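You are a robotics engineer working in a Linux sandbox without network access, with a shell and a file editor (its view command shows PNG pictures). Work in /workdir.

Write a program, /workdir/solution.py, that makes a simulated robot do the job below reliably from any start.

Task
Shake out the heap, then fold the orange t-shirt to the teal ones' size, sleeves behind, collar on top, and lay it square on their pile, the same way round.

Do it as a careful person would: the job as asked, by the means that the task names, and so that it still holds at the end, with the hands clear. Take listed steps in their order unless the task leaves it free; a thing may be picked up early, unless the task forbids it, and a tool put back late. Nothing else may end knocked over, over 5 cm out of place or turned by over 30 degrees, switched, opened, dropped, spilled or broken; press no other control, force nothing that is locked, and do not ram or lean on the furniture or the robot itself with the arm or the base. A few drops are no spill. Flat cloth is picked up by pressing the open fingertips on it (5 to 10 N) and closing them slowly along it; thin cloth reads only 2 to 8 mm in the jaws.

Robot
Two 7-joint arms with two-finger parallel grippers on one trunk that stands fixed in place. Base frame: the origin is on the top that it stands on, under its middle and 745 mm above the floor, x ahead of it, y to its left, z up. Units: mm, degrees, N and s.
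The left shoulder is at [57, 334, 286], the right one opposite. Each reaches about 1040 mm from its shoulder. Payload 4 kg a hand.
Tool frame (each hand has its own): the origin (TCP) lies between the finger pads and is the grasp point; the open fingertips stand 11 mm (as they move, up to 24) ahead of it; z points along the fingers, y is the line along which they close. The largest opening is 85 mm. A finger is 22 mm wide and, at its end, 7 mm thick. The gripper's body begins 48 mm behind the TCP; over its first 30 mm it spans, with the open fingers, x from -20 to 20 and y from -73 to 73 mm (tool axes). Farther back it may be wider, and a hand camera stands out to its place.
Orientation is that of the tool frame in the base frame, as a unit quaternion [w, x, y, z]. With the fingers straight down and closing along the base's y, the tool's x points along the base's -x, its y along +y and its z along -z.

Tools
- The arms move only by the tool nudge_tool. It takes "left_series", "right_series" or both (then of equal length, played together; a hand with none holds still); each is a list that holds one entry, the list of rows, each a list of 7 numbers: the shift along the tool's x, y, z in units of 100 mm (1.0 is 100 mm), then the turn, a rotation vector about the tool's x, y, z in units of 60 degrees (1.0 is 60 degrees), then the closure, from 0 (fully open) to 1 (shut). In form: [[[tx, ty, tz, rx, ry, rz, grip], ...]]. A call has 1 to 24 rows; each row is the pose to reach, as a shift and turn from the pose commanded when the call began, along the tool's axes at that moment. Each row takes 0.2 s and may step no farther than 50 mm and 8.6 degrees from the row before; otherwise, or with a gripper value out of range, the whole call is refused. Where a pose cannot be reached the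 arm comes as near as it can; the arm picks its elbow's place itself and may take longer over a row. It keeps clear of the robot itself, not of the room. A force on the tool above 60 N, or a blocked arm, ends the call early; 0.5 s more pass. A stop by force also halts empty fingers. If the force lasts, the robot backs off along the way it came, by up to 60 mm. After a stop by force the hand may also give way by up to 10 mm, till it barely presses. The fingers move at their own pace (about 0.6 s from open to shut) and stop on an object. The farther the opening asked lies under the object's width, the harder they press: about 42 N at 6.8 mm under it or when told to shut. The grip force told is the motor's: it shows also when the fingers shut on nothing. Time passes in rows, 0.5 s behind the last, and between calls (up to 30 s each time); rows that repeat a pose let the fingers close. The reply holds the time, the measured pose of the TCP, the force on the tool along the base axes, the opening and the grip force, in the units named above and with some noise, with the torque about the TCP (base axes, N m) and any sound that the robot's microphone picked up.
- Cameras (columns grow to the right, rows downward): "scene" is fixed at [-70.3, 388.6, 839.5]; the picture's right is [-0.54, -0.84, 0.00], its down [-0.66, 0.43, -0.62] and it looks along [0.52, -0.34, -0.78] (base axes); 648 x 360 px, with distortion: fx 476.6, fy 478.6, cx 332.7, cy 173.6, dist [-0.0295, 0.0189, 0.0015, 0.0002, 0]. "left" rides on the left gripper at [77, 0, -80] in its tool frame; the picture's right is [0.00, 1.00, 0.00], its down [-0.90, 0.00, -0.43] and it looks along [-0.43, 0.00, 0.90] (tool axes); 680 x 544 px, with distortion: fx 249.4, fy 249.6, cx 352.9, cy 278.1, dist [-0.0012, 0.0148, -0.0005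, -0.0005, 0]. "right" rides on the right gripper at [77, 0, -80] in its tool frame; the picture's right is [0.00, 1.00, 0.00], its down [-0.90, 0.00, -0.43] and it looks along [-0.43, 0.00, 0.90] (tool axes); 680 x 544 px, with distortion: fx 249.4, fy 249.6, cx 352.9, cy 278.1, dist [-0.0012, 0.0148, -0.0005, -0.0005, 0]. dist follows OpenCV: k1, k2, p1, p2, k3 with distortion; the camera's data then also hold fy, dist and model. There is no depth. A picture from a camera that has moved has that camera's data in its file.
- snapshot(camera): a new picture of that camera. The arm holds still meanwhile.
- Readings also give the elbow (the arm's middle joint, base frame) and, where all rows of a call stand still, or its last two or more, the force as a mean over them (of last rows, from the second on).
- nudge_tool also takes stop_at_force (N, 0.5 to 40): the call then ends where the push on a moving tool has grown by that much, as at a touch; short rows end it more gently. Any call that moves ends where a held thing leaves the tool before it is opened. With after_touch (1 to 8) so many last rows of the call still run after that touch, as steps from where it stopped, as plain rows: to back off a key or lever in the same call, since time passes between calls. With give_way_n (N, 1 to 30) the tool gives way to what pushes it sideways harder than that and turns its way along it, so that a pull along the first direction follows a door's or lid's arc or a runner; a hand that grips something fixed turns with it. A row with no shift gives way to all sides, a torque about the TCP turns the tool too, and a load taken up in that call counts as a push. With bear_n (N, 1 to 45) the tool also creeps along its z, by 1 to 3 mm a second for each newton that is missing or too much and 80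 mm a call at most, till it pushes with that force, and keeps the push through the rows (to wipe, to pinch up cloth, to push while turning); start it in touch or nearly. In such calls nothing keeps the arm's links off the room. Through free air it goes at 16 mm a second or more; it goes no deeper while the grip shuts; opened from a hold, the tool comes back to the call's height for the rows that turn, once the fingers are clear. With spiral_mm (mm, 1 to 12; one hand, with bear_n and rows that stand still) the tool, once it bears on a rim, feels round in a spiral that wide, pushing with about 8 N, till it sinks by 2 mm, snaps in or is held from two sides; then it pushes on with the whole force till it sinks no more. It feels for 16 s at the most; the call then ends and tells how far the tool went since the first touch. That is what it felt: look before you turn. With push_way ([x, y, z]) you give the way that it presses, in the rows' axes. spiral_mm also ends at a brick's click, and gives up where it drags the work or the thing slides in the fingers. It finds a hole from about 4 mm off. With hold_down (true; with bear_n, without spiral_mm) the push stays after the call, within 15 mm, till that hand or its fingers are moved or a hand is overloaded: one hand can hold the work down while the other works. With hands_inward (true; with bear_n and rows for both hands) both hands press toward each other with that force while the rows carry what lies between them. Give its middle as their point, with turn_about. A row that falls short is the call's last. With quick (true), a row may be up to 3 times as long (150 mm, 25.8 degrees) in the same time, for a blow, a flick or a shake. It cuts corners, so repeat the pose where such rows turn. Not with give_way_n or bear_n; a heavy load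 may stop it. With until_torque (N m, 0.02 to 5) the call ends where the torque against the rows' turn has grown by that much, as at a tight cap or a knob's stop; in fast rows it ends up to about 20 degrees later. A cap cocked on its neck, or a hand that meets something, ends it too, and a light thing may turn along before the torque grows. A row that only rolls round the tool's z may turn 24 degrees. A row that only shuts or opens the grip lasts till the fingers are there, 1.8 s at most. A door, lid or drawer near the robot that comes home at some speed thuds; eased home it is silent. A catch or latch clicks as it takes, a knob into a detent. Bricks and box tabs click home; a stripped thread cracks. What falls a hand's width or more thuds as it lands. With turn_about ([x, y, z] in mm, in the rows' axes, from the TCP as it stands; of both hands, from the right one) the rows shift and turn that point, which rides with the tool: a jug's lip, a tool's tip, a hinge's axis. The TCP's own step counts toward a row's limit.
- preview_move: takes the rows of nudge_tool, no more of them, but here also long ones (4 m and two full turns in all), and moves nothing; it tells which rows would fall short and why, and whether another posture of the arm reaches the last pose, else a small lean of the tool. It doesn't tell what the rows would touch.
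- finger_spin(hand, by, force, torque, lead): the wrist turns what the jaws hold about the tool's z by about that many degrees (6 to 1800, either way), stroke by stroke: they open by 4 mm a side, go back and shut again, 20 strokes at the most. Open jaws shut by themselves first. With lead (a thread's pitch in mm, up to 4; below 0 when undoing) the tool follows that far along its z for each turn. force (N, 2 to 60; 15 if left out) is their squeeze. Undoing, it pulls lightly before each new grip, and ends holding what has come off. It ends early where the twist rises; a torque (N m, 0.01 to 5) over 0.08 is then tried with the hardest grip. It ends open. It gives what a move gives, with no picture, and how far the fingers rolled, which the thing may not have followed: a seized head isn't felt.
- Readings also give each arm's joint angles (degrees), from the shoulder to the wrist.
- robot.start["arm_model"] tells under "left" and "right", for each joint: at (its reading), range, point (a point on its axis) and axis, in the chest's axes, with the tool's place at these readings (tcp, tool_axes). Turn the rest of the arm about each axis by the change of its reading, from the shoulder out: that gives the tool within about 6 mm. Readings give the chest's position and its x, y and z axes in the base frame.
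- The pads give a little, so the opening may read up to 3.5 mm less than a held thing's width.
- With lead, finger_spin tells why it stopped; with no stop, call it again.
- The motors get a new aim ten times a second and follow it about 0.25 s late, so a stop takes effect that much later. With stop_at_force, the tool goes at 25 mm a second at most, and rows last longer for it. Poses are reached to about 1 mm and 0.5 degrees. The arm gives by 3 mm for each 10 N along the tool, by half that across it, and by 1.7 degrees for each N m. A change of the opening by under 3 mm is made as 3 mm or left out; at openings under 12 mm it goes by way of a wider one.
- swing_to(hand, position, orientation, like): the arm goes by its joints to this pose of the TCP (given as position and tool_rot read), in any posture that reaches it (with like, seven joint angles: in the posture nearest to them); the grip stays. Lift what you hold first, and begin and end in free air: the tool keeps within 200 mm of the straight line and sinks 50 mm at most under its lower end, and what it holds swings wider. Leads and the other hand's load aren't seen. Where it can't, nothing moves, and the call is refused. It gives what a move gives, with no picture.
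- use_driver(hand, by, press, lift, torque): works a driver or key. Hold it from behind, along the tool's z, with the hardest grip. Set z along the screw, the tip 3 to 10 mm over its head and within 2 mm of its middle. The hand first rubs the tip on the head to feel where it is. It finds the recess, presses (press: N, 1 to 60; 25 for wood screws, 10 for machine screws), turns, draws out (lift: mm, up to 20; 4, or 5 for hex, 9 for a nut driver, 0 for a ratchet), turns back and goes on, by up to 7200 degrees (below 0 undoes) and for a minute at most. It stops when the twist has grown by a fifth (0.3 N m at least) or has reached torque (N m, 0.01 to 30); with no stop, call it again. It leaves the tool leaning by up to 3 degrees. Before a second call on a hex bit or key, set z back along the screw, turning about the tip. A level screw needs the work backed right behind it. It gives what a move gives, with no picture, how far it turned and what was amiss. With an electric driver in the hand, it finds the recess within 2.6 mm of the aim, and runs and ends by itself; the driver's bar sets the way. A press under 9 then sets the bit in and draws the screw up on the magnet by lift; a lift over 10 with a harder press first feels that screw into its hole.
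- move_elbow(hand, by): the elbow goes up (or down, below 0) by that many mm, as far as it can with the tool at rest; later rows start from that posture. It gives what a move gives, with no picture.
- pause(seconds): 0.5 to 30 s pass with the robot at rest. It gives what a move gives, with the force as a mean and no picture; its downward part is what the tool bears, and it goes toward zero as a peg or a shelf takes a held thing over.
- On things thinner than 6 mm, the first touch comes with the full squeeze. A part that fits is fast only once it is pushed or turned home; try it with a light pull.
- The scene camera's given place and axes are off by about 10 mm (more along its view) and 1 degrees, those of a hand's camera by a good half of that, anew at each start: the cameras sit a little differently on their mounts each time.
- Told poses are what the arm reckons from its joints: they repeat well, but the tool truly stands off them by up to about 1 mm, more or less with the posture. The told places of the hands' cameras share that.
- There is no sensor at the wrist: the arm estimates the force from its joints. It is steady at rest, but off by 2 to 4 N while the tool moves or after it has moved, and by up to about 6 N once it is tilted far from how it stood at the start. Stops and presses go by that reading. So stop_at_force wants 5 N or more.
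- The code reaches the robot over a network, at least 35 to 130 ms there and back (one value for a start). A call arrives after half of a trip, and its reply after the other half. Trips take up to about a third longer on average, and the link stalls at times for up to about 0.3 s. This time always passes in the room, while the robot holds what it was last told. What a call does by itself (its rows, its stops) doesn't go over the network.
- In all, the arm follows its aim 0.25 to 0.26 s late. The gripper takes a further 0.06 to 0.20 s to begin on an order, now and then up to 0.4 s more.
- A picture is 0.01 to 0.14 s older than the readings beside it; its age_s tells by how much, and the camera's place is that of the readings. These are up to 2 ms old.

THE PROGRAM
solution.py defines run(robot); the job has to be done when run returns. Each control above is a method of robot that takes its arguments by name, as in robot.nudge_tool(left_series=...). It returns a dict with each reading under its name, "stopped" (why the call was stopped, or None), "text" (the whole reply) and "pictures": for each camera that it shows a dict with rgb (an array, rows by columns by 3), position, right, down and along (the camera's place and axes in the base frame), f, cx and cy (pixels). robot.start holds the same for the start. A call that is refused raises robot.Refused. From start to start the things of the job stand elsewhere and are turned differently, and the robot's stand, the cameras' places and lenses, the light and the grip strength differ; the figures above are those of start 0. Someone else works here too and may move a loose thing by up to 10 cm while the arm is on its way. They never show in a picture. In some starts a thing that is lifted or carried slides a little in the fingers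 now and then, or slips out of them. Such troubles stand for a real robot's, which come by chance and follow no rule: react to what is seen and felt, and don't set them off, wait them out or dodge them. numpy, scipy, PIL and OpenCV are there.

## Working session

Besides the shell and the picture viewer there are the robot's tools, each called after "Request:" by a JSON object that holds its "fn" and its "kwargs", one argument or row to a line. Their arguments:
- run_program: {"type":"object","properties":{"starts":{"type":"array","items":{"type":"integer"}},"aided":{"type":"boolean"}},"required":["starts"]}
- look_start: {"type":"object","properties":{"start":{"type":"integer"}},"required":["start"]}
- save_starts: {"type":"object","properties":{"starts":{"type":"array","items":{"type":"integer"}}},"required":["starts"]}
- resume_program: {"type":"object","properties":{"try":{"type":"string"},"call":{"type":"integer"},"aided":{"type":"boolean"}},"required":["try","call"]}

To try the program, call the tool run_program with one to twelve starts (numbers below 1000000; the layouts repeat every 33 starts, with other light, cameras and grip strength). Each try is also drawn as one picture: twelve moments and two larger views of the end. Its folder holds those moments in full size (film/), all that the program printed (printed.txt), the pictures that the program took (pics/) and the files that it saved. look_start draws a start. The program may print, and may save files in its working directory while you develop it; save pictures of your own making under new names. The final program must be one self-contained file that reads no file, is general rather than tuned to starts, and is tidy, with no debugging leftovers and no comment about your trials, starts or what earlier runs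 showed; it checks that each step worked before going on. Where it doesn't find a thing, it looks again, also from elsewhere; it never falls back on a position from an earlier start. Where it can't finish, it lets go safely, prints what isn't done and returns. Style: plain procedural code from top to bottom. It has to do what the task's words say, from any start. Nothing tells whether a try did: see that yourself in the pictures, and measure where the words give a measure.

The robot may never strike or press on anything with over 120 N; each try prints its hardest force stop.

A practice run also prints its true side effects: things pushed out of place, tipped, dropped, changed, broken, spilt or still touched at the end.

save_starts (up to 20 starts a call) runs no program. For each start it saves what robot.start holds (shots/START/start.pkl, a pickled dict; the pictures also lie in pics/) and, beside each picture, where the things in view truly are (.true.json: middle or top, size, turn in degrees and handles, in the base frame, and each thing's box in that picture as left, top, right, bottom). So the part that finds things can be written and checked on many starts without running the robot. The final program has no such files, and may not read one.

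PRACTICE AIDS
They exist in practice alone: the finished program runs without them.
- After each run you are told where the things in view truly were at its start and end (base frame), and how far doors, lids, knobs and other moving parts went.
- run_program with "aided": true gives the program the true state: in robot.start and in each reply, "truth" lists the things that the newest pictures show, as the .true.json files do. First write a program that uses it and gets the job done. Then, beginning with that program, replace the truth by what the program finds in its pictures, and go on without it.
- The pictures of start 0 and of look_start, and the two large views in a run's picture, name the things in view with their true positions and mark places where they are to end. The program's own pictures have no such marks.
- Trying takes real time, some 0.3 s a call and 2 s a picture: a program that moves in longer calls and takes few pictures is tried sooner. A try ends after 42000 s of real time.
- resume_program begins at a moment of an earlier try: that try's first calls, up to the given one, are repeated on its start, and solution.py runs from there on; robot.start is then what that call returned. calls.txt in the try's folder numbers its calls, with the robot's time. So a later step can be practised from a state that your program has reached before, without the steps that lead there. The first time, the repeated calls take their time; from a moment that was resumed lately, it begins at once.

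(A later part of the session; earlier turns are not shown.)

View /workdir/pics/v.png

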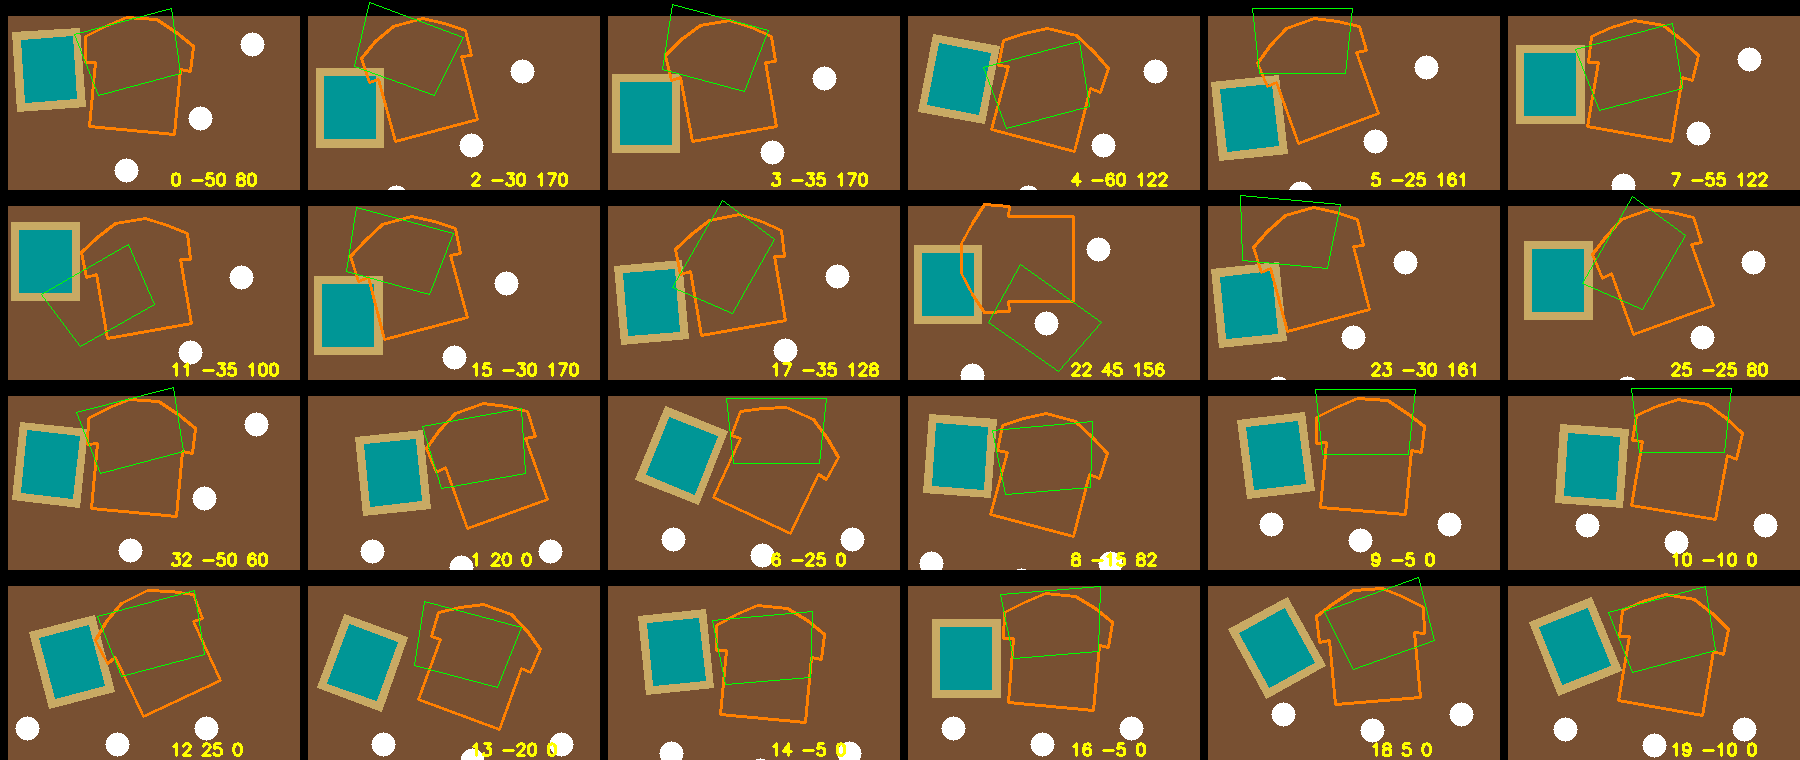

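```bash
cd /workdir && ls . src dev runs
```

```text
.:
dev
log.txt
pics
runs
shots
solution.py
src
start0

dev:
act.py
c1.py
c2.py
c3.py
c4.py
dry.py
e1.py
e2.py
e3.py
e4.py
e5.py
env.py
hook.py
k1.py
k2.py
lay.py
layouts.json
lib0.py
lib1.py
mk.sh
plan.py
s1.py
t1.py
tables.py
util.py
v1.py
v2.py

runs:
002_start1
004_start1
005_start1
006_start21
006_start28
006_start29
006_start8
007_start8
008_start21
008_start28
008_start29
008_start8
009_start1
009_start13
009_start14
009_start16
009_start19
009_start21
009_start24
009_start28
009_start29
009_start30
009_start6
009_start8
010_start0
010_start10
010_start13
010_start15
010_start18
010_start2
010_start20
010_start21
010_start22
010_start27
010_start32
010_start8

src:
a_motion.py
b_plan.py
c_see.py
```

```bash
cd /workdir && cat src/a_motion.py src/b_plan.py
```

```text
"""Shake out a heaped t-shirt, fold it and lay it on a pile of folded ones, with two arms.

A hand's pose is seven numbers: x, y, z of the shut fingertips, yaw, the wrist's lean toward x and toward y,
and the opening. At yaw 0 the fingers close along y. A "way" is a heading in the table's plane; "along" and
"across" (to the left) are measured from it. Units are mm and degrees.
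"""
import cv2
import numpy as np
from scipy import ndimage
from scipy.optimize import least_squares
from scipy.spatial.transform import Rotation as Rot

HANDS = ("left", "right")
SIDES = (1, -1)
SHOULDERS = np.array([[60.0, 330.0, 286.0], [60.0, -330.0, 286.0]])
UPPER_ARM, FOREARM, HAND, TIP = 421.0, 314.0, 309.5, 24.4

# The robot, its last readings, the hands' aims, and what has been found of the room.
S = {}


class Setback(Exception):
    """A step did not go as it should."""


# ---------------------------------------------------------------- geometry

def unit(way):
    return np.array([np.cos(np.radians(way)), np.sin(np.radians(way))])


def axes(way):
    return np.array([unit(way), unit(way + 90)])


def heading(v):
    return np.degrees(np.arctan2(v[..., 1], v[..., 0]))


def wrap(angle):
    return (angle + 180) % 360 - 180


def length(v):
    return np.linalg.norm(v, axis=-1)


def box_distance(points, centre, way, half):
    """Signed distance in the plane from points to a rectangle."""
    beyond = np.abs((points[..., :2] - centre) @ axes(way).T) - half
    return length(np.maximum(beyond, 0)) + np.minimum(beyond.max(-1), 0)


def frame(origin, way):
    """A function that makes poses from measures along and across a way."""
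    def pose(along, across, z, yaw=0, opening=0, lean=(0, 0)):
        return np.array([*(origin + (along, across) @ axes(way)), z, way + yaw, *(lean @ axes(way)), opening], float)
    return pose


def orient(q):
    lean = Rot.from_rotvec([-q[5], q[4], 0], degrees=True)
    return lean * Rot.from_euler("z", q[3], degrees=True) * Rot.from_quat([0, 1, 0, 0])


def behind(q, by):
    """The point so far behind the fingertips."""
    return q[:3] - orient(q).apply([0, 0, by])


def alter(q, by=(0, 0, 0), back=0.0, opening=None):
    return np.array([*(behind(q, back) + by), *q[3:6], q[6] if opening is None else opening])


# ---------------------------------------------------------------- moving

def call(name, **arguments):
    reply = getattr(S["robot"], name)(**arguments)
    if "left_position" in reply:
        S["now"] = reply
    return reply


def reading(k, name):
    return np.array(S["now"][f"{HANDS[k]}_{name}"], float)


def measured(k):
    """The pose of hand k, with the yaw counted on as the last joint has turned."""
    turn = Rot.from_quat(np.roll(reading(k, "tool_rot"), -1))
    up = -turn.apply([0, 0, 1])
    lean = unit(heading(up)) * np.degrees(np.arccos(np.clip(up[2], -1, 1)))
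    yaw = heading((Rot.from_rotvec([lean[1], -lean[0], 0], degrees=True) * turn).apply([-1, 0, 0]))
    tcp = reading(k, "position")
    rough = heading(tcp + up * HAND - SHOULDERS[k]) + 180 - SIDES[k] * reading(k, "joint angles")[6]
    return np.array([*(tcp - up * TIP), rough + wrap(yaw - rough), *lean, reading(k, "finger_gap")])


def series(path):
    """The rows that lead both hands through a list of pairs of poses."""
    rows = {}
    for k, hand in enumerate(HANDS):
        start, into = behind(S["aim"][k], TIP), orient(S["aim"][k]).inv()
        rows[hand + "_series"] = [[
            np.r_[into.apply(behind(q, TIP) - start) / 100, (into * orient(q)).as_rotvec(degrees=True) / 60,
                  np.clip(1 - q[6] / 85, 0, 1)].tolist() for q in np.array(path)[:, k]]]
    return rows


def track(keys, step=48.0):
    """Move both hands through pairs of poses, by at most step mm a row."""
    quick = step > 49
    path = [S["aim"]]
    for pair in np.array(keys):
        shift = max(length(behind(a, TIP) - behind(b, TIP)) for a, b in zip(pair, path[-1]))
        change = pair - path[-1]
        turn = (np.abs(change[:, 3]) + length(change[:, 4:6])).max()
        rows = int(np.ceil(max(1, shift / step, turn / (20 if quick else 8.3))))
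        path += list(np.linspace(path[-1], pair, rows + 1)[1:])
    for first in range(1, len(path), 24):
        part = path[first:first + 24]
        reply = call("nudge_tool", **series(part), quick=quick)
        S["aim"] = part[-1]
        if reply["stopped"] or "out of reach" in reply["text"]:
            S["aim"] = np.array([measured(k) for k in (0, 1)])
            S["aim"][:, 6] *= S["aim"][:, 6] > 18
            raise Setback(reply["stopped"] or "an arm fell short")


# ---------------------------------------------------------------- planning

# Balls that cover a hand: place in the tool frame, share of the opening added to y, radius.
HAND_BALLS = np.array([
    [0, 4, 8, 0.5, 13], [0, -4, 8, -0.5, 13], [0, 12, -25, 0.5, 18], [0, -12, -25, -0.5, 18],
    [0, 38, -58, 0.21, 19], [0, -38, -58, -0.21, 19], [0, 0, -95, 0, 43], [-38, 0, -95, 0, 26],
    [85, 0, -92, 0, 20], [55, 28, -150, 0, 22], [55, -28, -150, 0, 22], [0, 0, -145, 0, 43],
    [0, 0, -200, 0, 43], [0, 0, -255, 0, 48], [0, 0, -HAND, 0, 60]])
RADII = np.r_[HAND_BALLS[:, 4], 46, 46, 48, 66, 52, 52, 52, 52].astype(np.float32)
# Balls that cover the arms' feet and the mast between them.
POSTS = np.array(
    [[60, s * 330, z, r] for s in SIDES for z, r in ((15, 50), (60, 50), (105, 50), (150, 52), (205, 58), (286, 68))]
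    + [[0, 0, 30, 52], [45, 0, 115, 32], [0, 0, 110, 36]]
    + [[35 - 0.21 * z, 0, z, 26] for z in range(160, 800, 55)], np.float32)


def over(x):
    return np.maximum(x, 0) ** 2


def dot(a, b):
    return (a * b).sum(-1)


def distances(a, b):
    return np.sqrt(np.abs(dot(a, a)[..., None] + dot(b, b)[..., None, :] - 2 * a @ np.swapaxes(b, -1, -2)))


def past_edges(points):
    """How far points lie beyond each of the table's edges."""
    return points[..., :2] @ unit(S["table"][0]) - S["table"][1]


def pile_distance(points):
    return box_distance(points, S["pile"]["centre"], S["pile"]["way"], S["pile"]["half"] + 4)


def arm(k, q):
    """For poses of hand k with the elbow up: the balls that cover the arm, its joint angles, and the tool's y."""
    lean = Rot.from_rotvec((q[..., [5, 4, 4]] * [-1, 1, 0]).reshape(-1, 3), degrees=True).as_matrix()
    lean = lean.reshape(*q.shape[:-1], 3, 3)
    c, s = unit(q[..., 3:4])
    x, y, z = -c * lean[..., 0] - s * lean[..., 1], c * lean[..., 1] - s * lean[..., 0], -lean[..., 2]
    hand = (q[..., :3] - TIP * z)[..., None, :] + HAND_BALLS[:, :4] @ np.stack([x, y, z, y * q[..., 6:]], -2)
    reach = hand[..., -1, :] - SHOULDERS[k]
    far, way = length(reach), heading(reach)
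    spread = np.arccos(np.clip((UPPER_ARM ** 2 + far ** 2 - FOREARM ** 2) / (2 * UPPER_ARM * far), -1, 1))
    tilt = np.arctan2(length(reach[..., :2]), reach[..., 2]) - spread
    upper = UPPER_ARM * np.stack([*(np.sin(tilt) * unit(way)), np.cos(tilt)], -1)
    fore, left = (reach - upper) / FOREARM, np.stack([*unit(way + 90), 0 * way], -1)
    links = [upper + fore * t for t in (235, 160, 85)] + [upper * t for t in (1, 0.8, 0.6, 0.4, 0.2)]
    roll = q[..., 3] - way
    roll = roll + wrap(np.degrees(np.arctan2(-dot(fore, y), -dot(fore, x))) - roll)
    bend = [np.degrees(np.arccos(np.clip(dot(fore, v), -1, 1))) for v in (upper / UPPER_ARM, z)]
    twist = np.degrees(np.arctan2(dot(z, left), dot(z, np.cross(left, fore))))
    joints = [-SIDES[k] * way, np.degrees(tilt), 0 * way, bend[0], SIDES[k] * twist, bend[1], SIDES[k] * (180 - roll)]
    return np.concatenate([hand, SHOULDERS[k] + np.stack(links, -2)], -2).astype(np.float32), joints, y


def arm_strain(k, q, margin):
    """An arm's balls, how badly it nears its limits and the things around, and how uneasy the posture is."""
    balls, joints, closing = arm(k, q)
    n = len(HAND_BALLS)
    far = length(balls[..., n - 1, :] - SHOULDERS[k])
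    strain = over(255 + margin - far) + over(far - 712 + margin / 2)
    strain += 16 * over(joints[5] - 110 + margin / 3) + 4 * over(np.abs(joints[6]) - 155 + margin / 2)
    strain += over(RADII[:n, None] + POSTS[:, 3] + margin - distances(balls[..., :n, :], POSTS[:, :3])).max(-1).sum(-1)
    # The room is not surveyed, so the arms reach out past the table only toward the front and the left.
    leeway = np.where(np.abs(wrap(S["table"][0] - 25)) < 85, 220, 15)
    strain += over((past_edges(balls) - leeway).max(-1) + RADII).sum(-1)
    body = balls[..., 2:9, :]
    strain += over(RADII[2:9] + 5 - body[..., 2]).sum(-1)
    if "pile" in S:
        strain += over(RADII[2:9] - np.maximum(pile_distance(body), body[..., 2] - S["pile"]["top"] - 8)).sum(-1)
    # An upright upper arm or a straight wrist sends the joints spinning; open fingers need to be level.
    unease = 0.15 * over(16 - joints[1]) + 0.3 * over(28 - joints[5]) + (closing[..., 2] * q[..., 6]) ** 2 * (q[..., 2] < 9)
    return balls, strain, unease


def crowding(a, b, margin):
    return over(RADII[:, None] + RADII + margin - distances(a, b)).max(-1).sum(-1)


def relax(q, wish, weight, margin, steps):
    """Bend paths (choice, frame, hand, pose) clear of trouble, near their wish; an endless weight pins a value."""
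    free = np.isfinite(weight)
    weight = np.where(free, weight, 0)
    probes = np.vstack([np.zeros(7), np.eye(7)[:6] * 0.5])[:, None, None, :]
    smooth = np.array([0.002, 0.002, 0.002, 0.02, 0.03, 0.03, 0])
    size, last = free * np.array([8, 8, 8, 4, 3, 3, 0.0]), 0
    for i in range(steps + 1):
        (a, strain_a, unease_a), (b, strain_b, unease_b) = (arm_strain(k, q[:, :, k] + probes, margin) for k in (0, 1))
        cost = np.stack([strain_a + unease_a + crowding(a, b[0], margin), strain_b + unease_b + crowding(a[0], b, margin)], -1)
        off = q - wish
        if i == steps:
            strain = (strain_a[0] + strain_b[0] + crowding(a[0], b[0], margin))[:, 1:].max(1)
            return q, 5 * strain + (weight * off ** 2).sum((1, 2, 3)) + (unease_a[0] + unease_b[0]).sum(1)
        slope = 2 * weight * off
        slope[..., :6] += np.moveaxis(cost[1:] - cost[0], 0, -1) * 2
        kink = 2 * smooth * np.diff(off, axis=1)
        slope[:, 1:] += kink
        slope[:, :-1] -= kink
        sign = np.sign(slope) * (np.abs(slope) > 0.02)
        size = size * np.where(sign * last < 0, 0.5, np.where(sign * last > 0, 1.15, 1))
        q, last = q - sign * size, sign * (sign * last >= 0)


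def plan(path, margin, turns, lead):
    """Ways to follow a wished path of pairs of poses, best first, each with the order of the pair.

    The hands may lean and yaw. With lead, so many free frames lead to the path, either hand may take either
    part, and each may add one of the turns to its yaw. Without, the hands go on as they stand.
    """
    wishes, orders, dislike = [], [], []
    for order in ([0, 1], [1, 0])[:2 if lead else 1]:
        for turn in [(a, b) for a in turns for b in turns]:
            wish = np.array(path)[:, order]
            wish[..., 3] += turn
            for k in (0, 1):
                rough = heading(wish[:, k, :3] - SHOULDERS[k]).mean() + 180 - wish[:, k, 3].mean()
                wish[:, k, 3] += 360 * np.round((rough if lead else S["aim"][k, 3] - wish[0, k, 3]) / 360)
            wishes.append(np.concatenate([np.linspace(S["aim"], wish[0], lead + 2)[:-1], wish]))
            orders.append(order)
            dislike.append(0.1 * np.abs(wish[0, :, 3] - S["aim"][:, 3]).max() + 1.5 * np.mod(turn, 180).sum())
    wish, dislike = np.array(wishes), np.array(dislike)
    weight = np.full(wish.shape[1:], np.inf)
    weight[1:, :, 3:6] = 0.02
    weight[1:lead + 1, :, :4] = 0.002, 0.002, np.inf, 0.005
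    q, cost = relax(wish, wish, weight, margin, 8)
    best = np.argsort(cost + dislike)[:6]
    q, cost = relax(q[best], wish[best], weight, margin, 26)
    return [(q[i, 1:], orders[best[i]]) for i in np.argsort(cost + dislike[best])]


def aside(k, busy):
    """A pose in which hand k waits, clear of the other hand's poses."""
    ways, now = np.arange(-90, 91, 10.0), S["aim"][k]
    roll = np.clip(now[3] - heading(now[:3] - SHOULDERS[k]), 60, 300)
    q = np.array([frame(SHOULDERS[k, :2], way)(430, 0, 380, roll, 85) for way in ways])
    balls, strain, _ = arm_strain(k, q, 40)
    strain += crowding(balls[:, None], arm(1 - k, np.array(busy))[0], 70).max(1)
    return q[np.argmin(strain + 0.1 * length(q[:, :2] - now[:2]))]


def find_room(cloth, weights, pinches, passes, piles):
    """Where cloth, places to pinch and places for the hands to pass fit best on the table.

    piles lists the centre, way and cost of the places that the pile may take. Gives origin, way and pile's place.
    """
    spots, ways = grid(np.array([150, 0]), 0, 220, 300, 10).reshape(-1, 1, 2), np.arange(-80, 50, 5.0)
    cloth, pinches, passes = np.array(cloth), np.array(pinches), np.array(pinches + passes)
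    body, costs = cloth[weights == 1], []
    for way in ways:
        c, p, h = (spots + points @ axes(way) for points in (cloth, pinches, passes))
        brink = past_edges(p).max(-1)
        cost = 0.5 * over(past_edges(c).max(-1) + 10) @ weights + (2 * over(brink + 35) + 0.01 * over(brink + 110)).sum(1)
        cost += 0.0005 * over(length(h[..., None, :] - SHOULDERS[:, :2]).max(-1) - 660).sum(1)
        middle = spots[:, 0] + (body.max(0) + body.min(0)) / 2 @ axes(way)
        for post, closest, easy in (((20, 0), 90, 150), (SHOULDERS[0, :2], 115, 250), (SHOULDERS[1, :2], 115, 250)):
            cost += 10 * over(62 - box_distance(middle, post, way, np.ptp(body, axis=0) / 2))
            cost += (4 * over(closest - length(h - post)) + 0.008 * over(easy - length(h - post))).sum(1)
        costs.append(cost + 0.04 * wrap(way - S["pile"]["way"] / 2) ** 2)
    costs, best = np.array(costs), (np.inf,)
    i, j = np.unravel_index(np.argsort(costs, None)[:3000], costs.shape)
    c, p = (spots[j] + points @ np.moveaxis(axes(ways[i]), 2, 0) for points in (cloth, pinches))
    for n, (centre, way, price) in enumerate(piles):
        near, pinch = (box_distance(points, centre, way, S["pile"]["half"] + 4) for points in (c, p))
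        cost = (0.03 * over(75 - near) + 0.7 * over(25 - near)) @ weights + 0.5 * over(60 - pinch).sum(1) + costs[i, j]
        best = min(best, (cost.min() + price, cost.argmin(), n))
    return spots[j[best[1]], 0], ways[i[best[1]]], piles[best[2]]


def pile_places(movable=False):
    """Where the pile stands, and the places on the table to which its tray may be slid."""
    pile = S["pile"]
    places = [(pile["centre"], pile["way"], 0)]
    square = pile["way"] + np.clip((S["table"][0][0] - pile["way"] + 45) % 90 - 45, -22, 22)
    for way in (pile["way"], square) if movable else ():
        for centre in grid(pile["centre"], S["table"][0][0], 160, 160, 20).reshape(-1, 2):
            shift, half = length(centre - pile["centre"]), pile["half"] + 36
            corners = centre + half * [(1, 1), (1, -1), (-1, 1), (-1, -1)] @ axes(way)
            if 30 < shift <= 170 and past_edges(corners).max() < -8 and box_distance(POSTS[:13], centre, way, half).min() > 100:
                places.append((centre, way, 500 + 3 * shift + 4 * abs(way - pile["way"])))
    return places


def flat_room(movable=False):
    """Room for the flat shirt, from the middle of its hem toward its collar."""
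    body = [(a, b) for a in np.linspace(0, 370, 8) for b in (-158, 0, 158)] + [(a, s * 70) for a in (0, 405) for s in SIDES]
    sleeves = [(a, s * 195) for a in (240, 330) for s in SIDES]
    pinches = [(a, s * b) for a, b in ((15, 148), (300, 180), (385, 75)) for s in SIDES]
    passes = [(a, s * 145) for a in range(60, 480, 45) for s in SIDES] + [(15, b) for b in (-90, -30, 30, 90)]
    return find_room(body + sleeves, np.r_[np.ones(len(body)), [0.2] * 4], pinches, passes, pile_places(movable))


def spread_room(span):
    """Room to lay out a shirt that hangs from hands so far apart, from the middle of its lower edge."""
    body = [(a, b) for a in (0, 60, 120, 200) for b in (-158, 0, 158)]
    passes = [(a, s * np.interp(a, (20, 160), (span, min(span, 370))) / 2) for a in range(-60, 250, 44) for s in SIDES]
    return find_room(body, np.repeat([1, 1, 0.5, 0.2], 3), [(15, 150), (15, -150)], passes, pile_places())
```

```bash
cd /workdir && cat src/c_see.py dev/hook.py dev/env.py dev/k2.py dev/s1.py
```

```text
# ---------------------------------------------------------------- pictures

CELL = 2.0


def largest(mask):
    mask = ndimage.binary_opening(mask, iterations=2).astype(np.uint8)
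    labels, count = ndimage.label(cv2.morphologyEx(mask, cv2.MORPH_CLOSE, cv2.getStructuringElement(cv2.MORPH_ELLIPSE, (7, 7))))
    return ndimage.binary_fill_holes(labels == 1 + np.bincount(labels.ravel())[1:].argmax()) if count else labels > 0


def colours(rgb):
    """Masks of the orange shirt, of the teal ones, and of all that is at least as warm in colour as wood."""
    red, green, blue = np.moveaxis(np.log(cv2.GaussianBlur(rgb.astype(np.float32), (0, 0), 1) + 4), -1, 0)
    warm = (red - blue > 0.15) & (red - green > 0.07) & (red > 4)
    glow = 1.3 * red - blue
    limit = np.percentile(cv2.erode(glow, np.ones((9, 9))), 99.7) - 0.25
    for _ in range(3):
        bright, dull = glow[warm & (glow > limit)], glow[warm & (glow <= limit)]
        if min(len(bright), len(dull)) < 300 or np.median(bright) - np.percentile(dull, 80) < 0.17:
            limit = np.inf
            break
        limit = (np.median(bright) + np.percentile(dull, 80)) / 2
    return {"orange": largest((glow > limit) & (red - green > 0.1)),
            "teal": largest((np.minimum(green, blue) - red > 0.12) & (green > 3.7)),
            "warm": warm & (red - blue > 0.5 * np.percentile((red - blue)[glow <= limit], 88))}


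def picture(shot):
    """A hand camera's shot without its distortion, cut off above the fingers."""
    lens = np.array([[shot["f"], 0, shot["cx"]], [0, shot.get("fy", shot["f"]), shot["cy"]], [0, 0, 1]], float)
    rgb = cv2.undistort(np.maximum(shot["rgb"], 1), lens, np.array(shot.get("dist", [0] * 5), float))
    rgb = rgb[:int(shot["cy"] + 0.1 * shot["f"])]
    return {"rgb": rgb, "shown": ndimage.binary_erosion(rgb.any(-1), iterations=3), **colours(rgb), "lens": lens,
            "place": np.array(shot["position"], float), "axes": np.array([shot[a] for a in ("right", "down", "along")], float)}


def remounted(pic, mount):
    """The picture with its camera shifted and turned a little."""
    return dict(pic, place=pic["place"] + mount[:3] @ pic["axes"],
                axes=Rot.from_rotvec(mount[3:], degrees=True).as_matrix() @ pic["axes"])


def snapshot(k):
    return remounted(picture(call("snapshot", camera=HANDS[k])["pictures"][HANDS[k]]), S["mounts"][k])


def rays(pic, pixels):
    ray = np.c_[pixels, np.ones(len(pixels))] @ np.linalg.inv(pic["lens"]).T @ pic["axes"]
    return ray / length(ray)[:, None]


def pixels_of(pic, points, z):
    seen = (np.insert(points, 2, z, axis=-1) - pic["place"]) @ (pic["lens"] @ pic["axes"]).T
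    return np.where(seen[..., 2:] > 1, seen[..., :2] / np.maximum(seen[..., 2:], 1), -9).astype(np.float32)


def grid(centre, way, along, across, cell=CELL):
    """Points round a centre, in rows along a way and columns across it."""
    steps = [np.arange(-half, half + cell / 2, cell) for half in (along, across)]
    return centre + np.stack(np.meshgrid(*steps, indexing="ij"), -1) @ axes(way)


def seen_at(pic, image, points, z):
    """What an image of the picture's size holds at a grid of points; 0 where they are out of view."""
    return cv2.remap(image, pixels_of(pic, points, z), None, cv2.INTER_LINEAR)


def calibrate(views):
    """How the hand cameras sit on their mounts: so that the rays to the same features in all views meet."""
    plan, finder, found = grid(np.array([400, 50]), 0, 450, 600, 1.5), cv2.SIFT_create(900, contrastThreshold=0.008), []
    for _, pic in views:
        grey = cv2.cvtColor(pic["rgb"], cv2.COLOR_RGB2GRAY)
        inside = cv2.erode(seen_at(pic, pic["shown"].astype(np.uint8), plan, 0), np.ones((15, 15)))
        points, looks = finder.detectAndCompute(seen_at(pic, grey, plan, 0), inside)
        spots = plan[0, 0] + np.array([p.pt[::-1] for p in points]).reshape(-1, 2) * 1.5
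        found.append((pixels_of(pic, spots, 0), looks))
    pairs = []
    for a in range(len(views)):
        for b in range(a):
            if min(len(found[a][0]), len(found[b][0])) > 5:
                near = cv2.BFMatcher().knnMatch(found[a][1], found[b][1], k=2)
                sure = [m for m, rival in near if m.distance < 0.75 * rival.distance]
                pairs.append((a, b, found[a][0][[m.queryIdx for m in sure]], found[b][0][[m.trainIdx for m in sure]]))
    usual = np.array([3, 3, 3, 0.35, 0.35, 0.35])

    def misses(x, scale):
        pics = [remounted(pic, x.reshape(2, 6)[k] * usual) for k, pic in views]
        out = [x]
        for a, b, at_a, at_b in pairs:
            u, v, base = rays(pics[a], at_a), rays(pics[b], at_b), pics[b]["place"] - pics[a]["place"]
            miss = (np.cross(u, v) @ base) / np.hypot(length(np.cross(u, base)), length(np.cross(v, base)))
            out.append(np.tanh(miss / scale) * scale / 0.002)
        return np.concatenate(out)

    x = np.zeros(12)
    for scale in (0.02, 0.007, 0.003):
        x = least_squares(misses, x, args=(scale,), max_nfev=8).x
    return x.reshape(2, 6) * usual


def best_fit(pic, score, corners, z, centre, ways, reach):
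    """The place and way at which a polygon covers the highest score, and the mean score under it."""
    half = np.ceil(np.abs(corners).max(0) / CELL) * CELL
    shape = np.zeros((2 * half / CELL + 1).astype(int), np.float32)
    cv2.fillPoly(shape, [np.round((corners + half)[:, ::-1] / CELL).astype(np.int32)], 1)
    fits = []
    for way in ways:
        points = grid(centre, way, *(half + reach))
        match = cv2.matchTemplate(cv2.GaussianBlur(seen_at(pic, score, points, z), (0, 0), 2), shape, cv2.TM_CCORR)
        at = np.array(np.unravel_index(match.argmax(), match.shape))
        fits.append((centre + (at * CELL - reach) @ axes(way), way, match.max() / shape.sum()))
    return max(fits, key=lambda fit: fit[2])


def outline(pic, mask, z):
    """The edge of a mask on the level z, as points 2 mm apart that run anticlockwise."""
    rims = cv2.findContours(cv2.resize(mask.astype(np.uint8), None, fx=3, fy=3), cv2.RETR_EXTERNAL, cv2.CHAIN_APPROX_NONE)[0]
    if not rims:
        raise Setback("a shirt is not in view")
    ray = rays(pic, (max(rims, key=len)[:, 0] - 1) / 3)
    edge = pic["place"][:2] + ray[:, :2] * (z - pic["place"][2]) / np.minimum(ray[:, 2:], -0.05)
    edge = ndimage.gaussian_filter1d(edge, 3, axis=0, mode="wrap")
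    run = np.r_[0, length(np.diff(edge, axis=0)).cumsum()]
    return np.stack([np.interp(np.arange(0, run[-1], CELL), run, c) for c in edge.T], -1)


def find_table(pics):
    """The outward ways of the table's four edges and their distances, as far as the pictures show its top."""
    plan = grid(np.zeros(2), 0, 1100, 1100, 5)
    votes = sum(seen_at(p, np.float32(np.where(p["teal"] | p["warm"], 1.5, -1) * p["shown"]), plan, 0) for p in pics)
    votes, fits = np.sign(votes) - np.float32(0.03), []
    for way in range(-60, 30):
        at = ((grid(np.zeros(2), way, 1000, 1000, 5) + 1100) / 5).astype(np.float32)
        score = cv2.remap(votes, at[..., 1], at[..., 0], cv2.INTER_LINEAR)
        spans = [(170, 260), (170, 260)]
        for axis in (0, 1, 0, 1):
            sums = np.moveaxis(score, axis, 0)[:, slice(*spans[1 - axis])].sum(1).cumsum()
            spans[axis] = sums[:200].argmin(), 200 + sums[200:].argmax()
        (back, front), (right, left) = (np.array(spans) - 200) * 5.0
        fits.append((np.diff(sums[list(spans[1])])[0], way + 90.0 * np.arange(4), np.array([front, left, -back, -right])))
    return max(fits, key=lambda fit: fit[0])[1:]


def rectangle(edge):
    """The centre, way and half sizes of the smallest rectangle round some points, with its way along its length."""
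    centre, size, way = cv2.minAreaRect(edge.astype(np.float32))
    return np.array(centre), way + 90 * (size[0] < size[1]), np.sort(size)[::-1] / 2


def find_pile(pic, others):
    """The pile's top shirt, from a picture taken above it; its way runs from the collar to the fold."""
    plan = grid(outline(pic, pic["teal"], 0).mean(0), 0, 160, 160)
    greys = [(p, p["rgb"][..., 1].astype(np.float32)) for p in [pic] + others]
    marks = [(p, (cv2.GaussianBlur(g, (0, 0), 1) - cv2.GaussianBlur(g, (0, 0), 2.5))
              * ndimage.binary_erosion(p["teal"], iterations=5)) for p, g in greys]

    def agreement(z):
        first, *rest = [seen_at(p, np.clip(mark, -3, 3), plan, z) for p, mark in marks]
        return (first * sum(rest)).sum()

    top = max(np.arange(10.0, 150), key=agreement)
    edge = outline(pic, pic["teal"], top - 6)
    centre, way, half = rectangle(edge)
    ends = (edge - centre) @ unit(way)
    hollow = -box_distance(edge, centre, way, half)
    if hollow[ends > 0.6 * half[0]].mean() > hollow[ends < -0.6 * half[0]].mean():
        way += 180
    return {"centre": centre, "way": wrap(way), "half": half, "top": top, "edge": (edge - centre) @ axes(way).T}


import time as _t, json as _j
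_T0=_t.time(); _call=call; _LOG=open("log.txt","w")
def log(*a):
    print(*a,file=_LOG); _LOG.flush()
def call(name,**kw):
    try: r=_call(name,**kw)
    except Exception as e:
        log("REFUSED",name,e); raise
    S["n"]=S.get("n",0)+1
    if r.get("truth"):
        S.setdefault("truth",{})
        for t in r["truth"]:
            n=t["name"].split()[0]
            if n!="folded" or t["centre"][2]>25: S["truth"][n]=t
    ex=[l for l in r["text"].split("\n") if not l.startswith(("time","left_","right_","chest","left joints","right joints"))]
    if name=="preview_move": log(S["n"],name,r["text"][:400].replace("\n"," | ")); return r
    if name=="snapshot":
        log(S["n"],name,kw["camera"],"TRUTH",_j.dumps(r.get("truth"))); return r
    n=S["now"]
    log(S["n"],name,"t=%.1f real %.0f"%(n["time"],_t.time()-_T0),*[f'| {np.round(measured(k)[:6]).astype(int).tolist()} g {n[h+"_finger_gap"]} F {np.round(n[h+"_wrist_force"]).astype(int).tolist()} sw {swivel(k):.0f} j {np.round(n[h+"_joint angles"]).astype(int).tolist()}' for k,h in enumerate(HANDS)],*(["!!",ex] if ex else []))
    return r
def swivel(k):
    reach = behind(measured(k), TIP + HAND) - SHOULDERS[k]
    a, b = np.cross(reach, reading(k, "elbow") - SHOULDERS[k]), np.cross(reach, [0, 0, 1])
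    return np.degrees(np.arctan2(length(np.cross(a, b)), a @ b))
import sys,glob,time,re; sys.path.insert(0,'/workdir/dev')
from util import loadpic,montage,json,top
for _f in sorted(glob.glob('/workdir/src/*.py')): exec(compile(open(_f).read(),_f,'exec'))
L=json.load(open('/workdir/dev/layouts.json'))
def truths(d):
    T={}
    for l in open(d+'/log.txt'):
        if 'TRUTH' in l:
            for t in json.loads(l.split('TRUTH')[1]) or []:
                n=t['name'].split()[0]
                if n!='folded' or t['centre'][2]>25: T[n]=t
    return T
def pics(d): return [(int('right' in f),picture(loadpic(f))) for f in sorted(glob.glob(d+'/pics/*t.png'))]
def show(pic,c,way,al,ac,z,lines=(),dots=(),txt='',cell=2.0):
    im=np.ascontiguousarray(seen_at(pic,pic['rgb'],grid(c,way,al,ac,cell),z)[::-1,::-1,::-1])
    px=lambda P:np.round((np.array([al,ac])-(np.array(P)[...,:2]-c)@axes(way).T)[...,::-1]/cell).astype(np.int32)
    for l,col in zip(lines,[(255,255,0),(0,255,0),(255,0,255),(255,255,255)]*3): cv2.polylines(im,[px(l)],True,col,1)
    for d in dots: cv2.circle(im,tuple(px(d).tolist()),3,(255,0,0),-1)
    cv2.putText(im,txt,(3,14),0,0.45,(255,255,255),1); return im
def save(ims,n,name='v'): cv2.imwrite(f'/workdir/pics/{name}.png',montage(ims,n))
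exec(open('/workdir/dev/env.py').read())
def setup(i):
    o=L[str(i)]; f,l=o['front']-10,o['left']-12
    S['table']=(o['a']+90.*np.arange(4),np.array([f,l,800-f,1090-l])); S['pile']=dict(centre=np.array(o['tray'])+[-1,-3],way=o['yaw']-89,half=np.array([111,92.]),top=40.)
    return o
sh=np.array([(-158,0),(-158,240),(-195,235),(-200,330),(-132,375),(-55,415),(55,415),(132,375),(200,330),(195,235),(158,240),(158,0)])[:,::-1]
ims=[]
for i in sorted(L,key=lambda i:L[i]['a'])[:24]:
    o=setup(i); t=time.time(); c,a,pl=flat_room(True); t=time.time()-t; sh0=length(pl[0]-S['pile']['centre']); o['tray']=pl[0]; o['yaw']=pl[1]+90; S['pile'].update(centre=pl[0],way=pl[1]); c2,a2,_=spread_room(440)
    im=np.zeros((190,300,3),np.uint8); u=unit(o['a']); v=unit(o['a']+90)
    px=lambda p:(int((o['left']+18-np.dot(p,v))/3.7),int((o['front']+50-np.dot(p,u))/3.7))
    cv2.rectangle(im,(8,16),(302,232),(50,80,120),-1)
    e=unit(o['yaw']); f=unit(o['yaw']+90)
    for k,col in((0,(100,170,200)),(30,(150,150,0))): cv2.fillPoly(im,[np.array([px(o['tray']+e*(125-k)*s+f*(145-k)*t) for s,t in [(1,1),(1,-1),(-1,-1),(-1,1)]])],col)
    for p in [(0,0),(60,330),(60,-330)]: cv2.circle(im,px(p),12,(255,255,255),-1)
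    cv2.polylines(im,[np.array([px(p) for p in c+sh@axes(a)])],True,(0,128,255),2)
    cv2.polylines(im,[np.array([px(p) for p in c2+np.array([(0,158),(0,-158),(240,-185),(240,185)])@axes(a2)])],True,(0,255,0),1)
    cv2.putText(im,f'{i} {a:.0f} {sh0:.0f}',(170,185),0,0.55,(0,255,255),2); ims.append(im)
print(t); save(ims,6)
def run(robot):
    S.update(robot=robot,now=robot.start); S["aim"]=np.array([measured(k) for k in (0,1)])
    V=[np.array([[x,s*y,380,180+s*yaw,0,0,85] for s,y in zip(SIDES,ys)],float) for x,ys,yaw in ((330,(170,170),90),(300,(200,200),0),(380,(300,230),-90))]
    todo=[0,1]
    for k in (0,1,0):
        if k in todo:
            try: swing(k,V[0][k]); todo.remove(k)
            except robot.Refused: pass
    for v in V:
        track([v],110); raise_elbows()
        for h in HANDS: call("snapshot",camera=h)
    c=np.array(S["truth"]["orange"]["centre"][:2]); p=np.array(S["truth"]["folded"]["centre"][:2])
    for v in ([[p[0],p[1]+77,330,270,0,0,85],[max(c[0],200),c[1]-77,330,90,0,0,85]],):
        try:
            v=np.array(v,float); track([(v+S["aim"])/2],110); raise_elbows(); track([v],110); raise_elbows()
        except Setback: pass
        for h in HANDS: call("snapshot",camera=h)
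```

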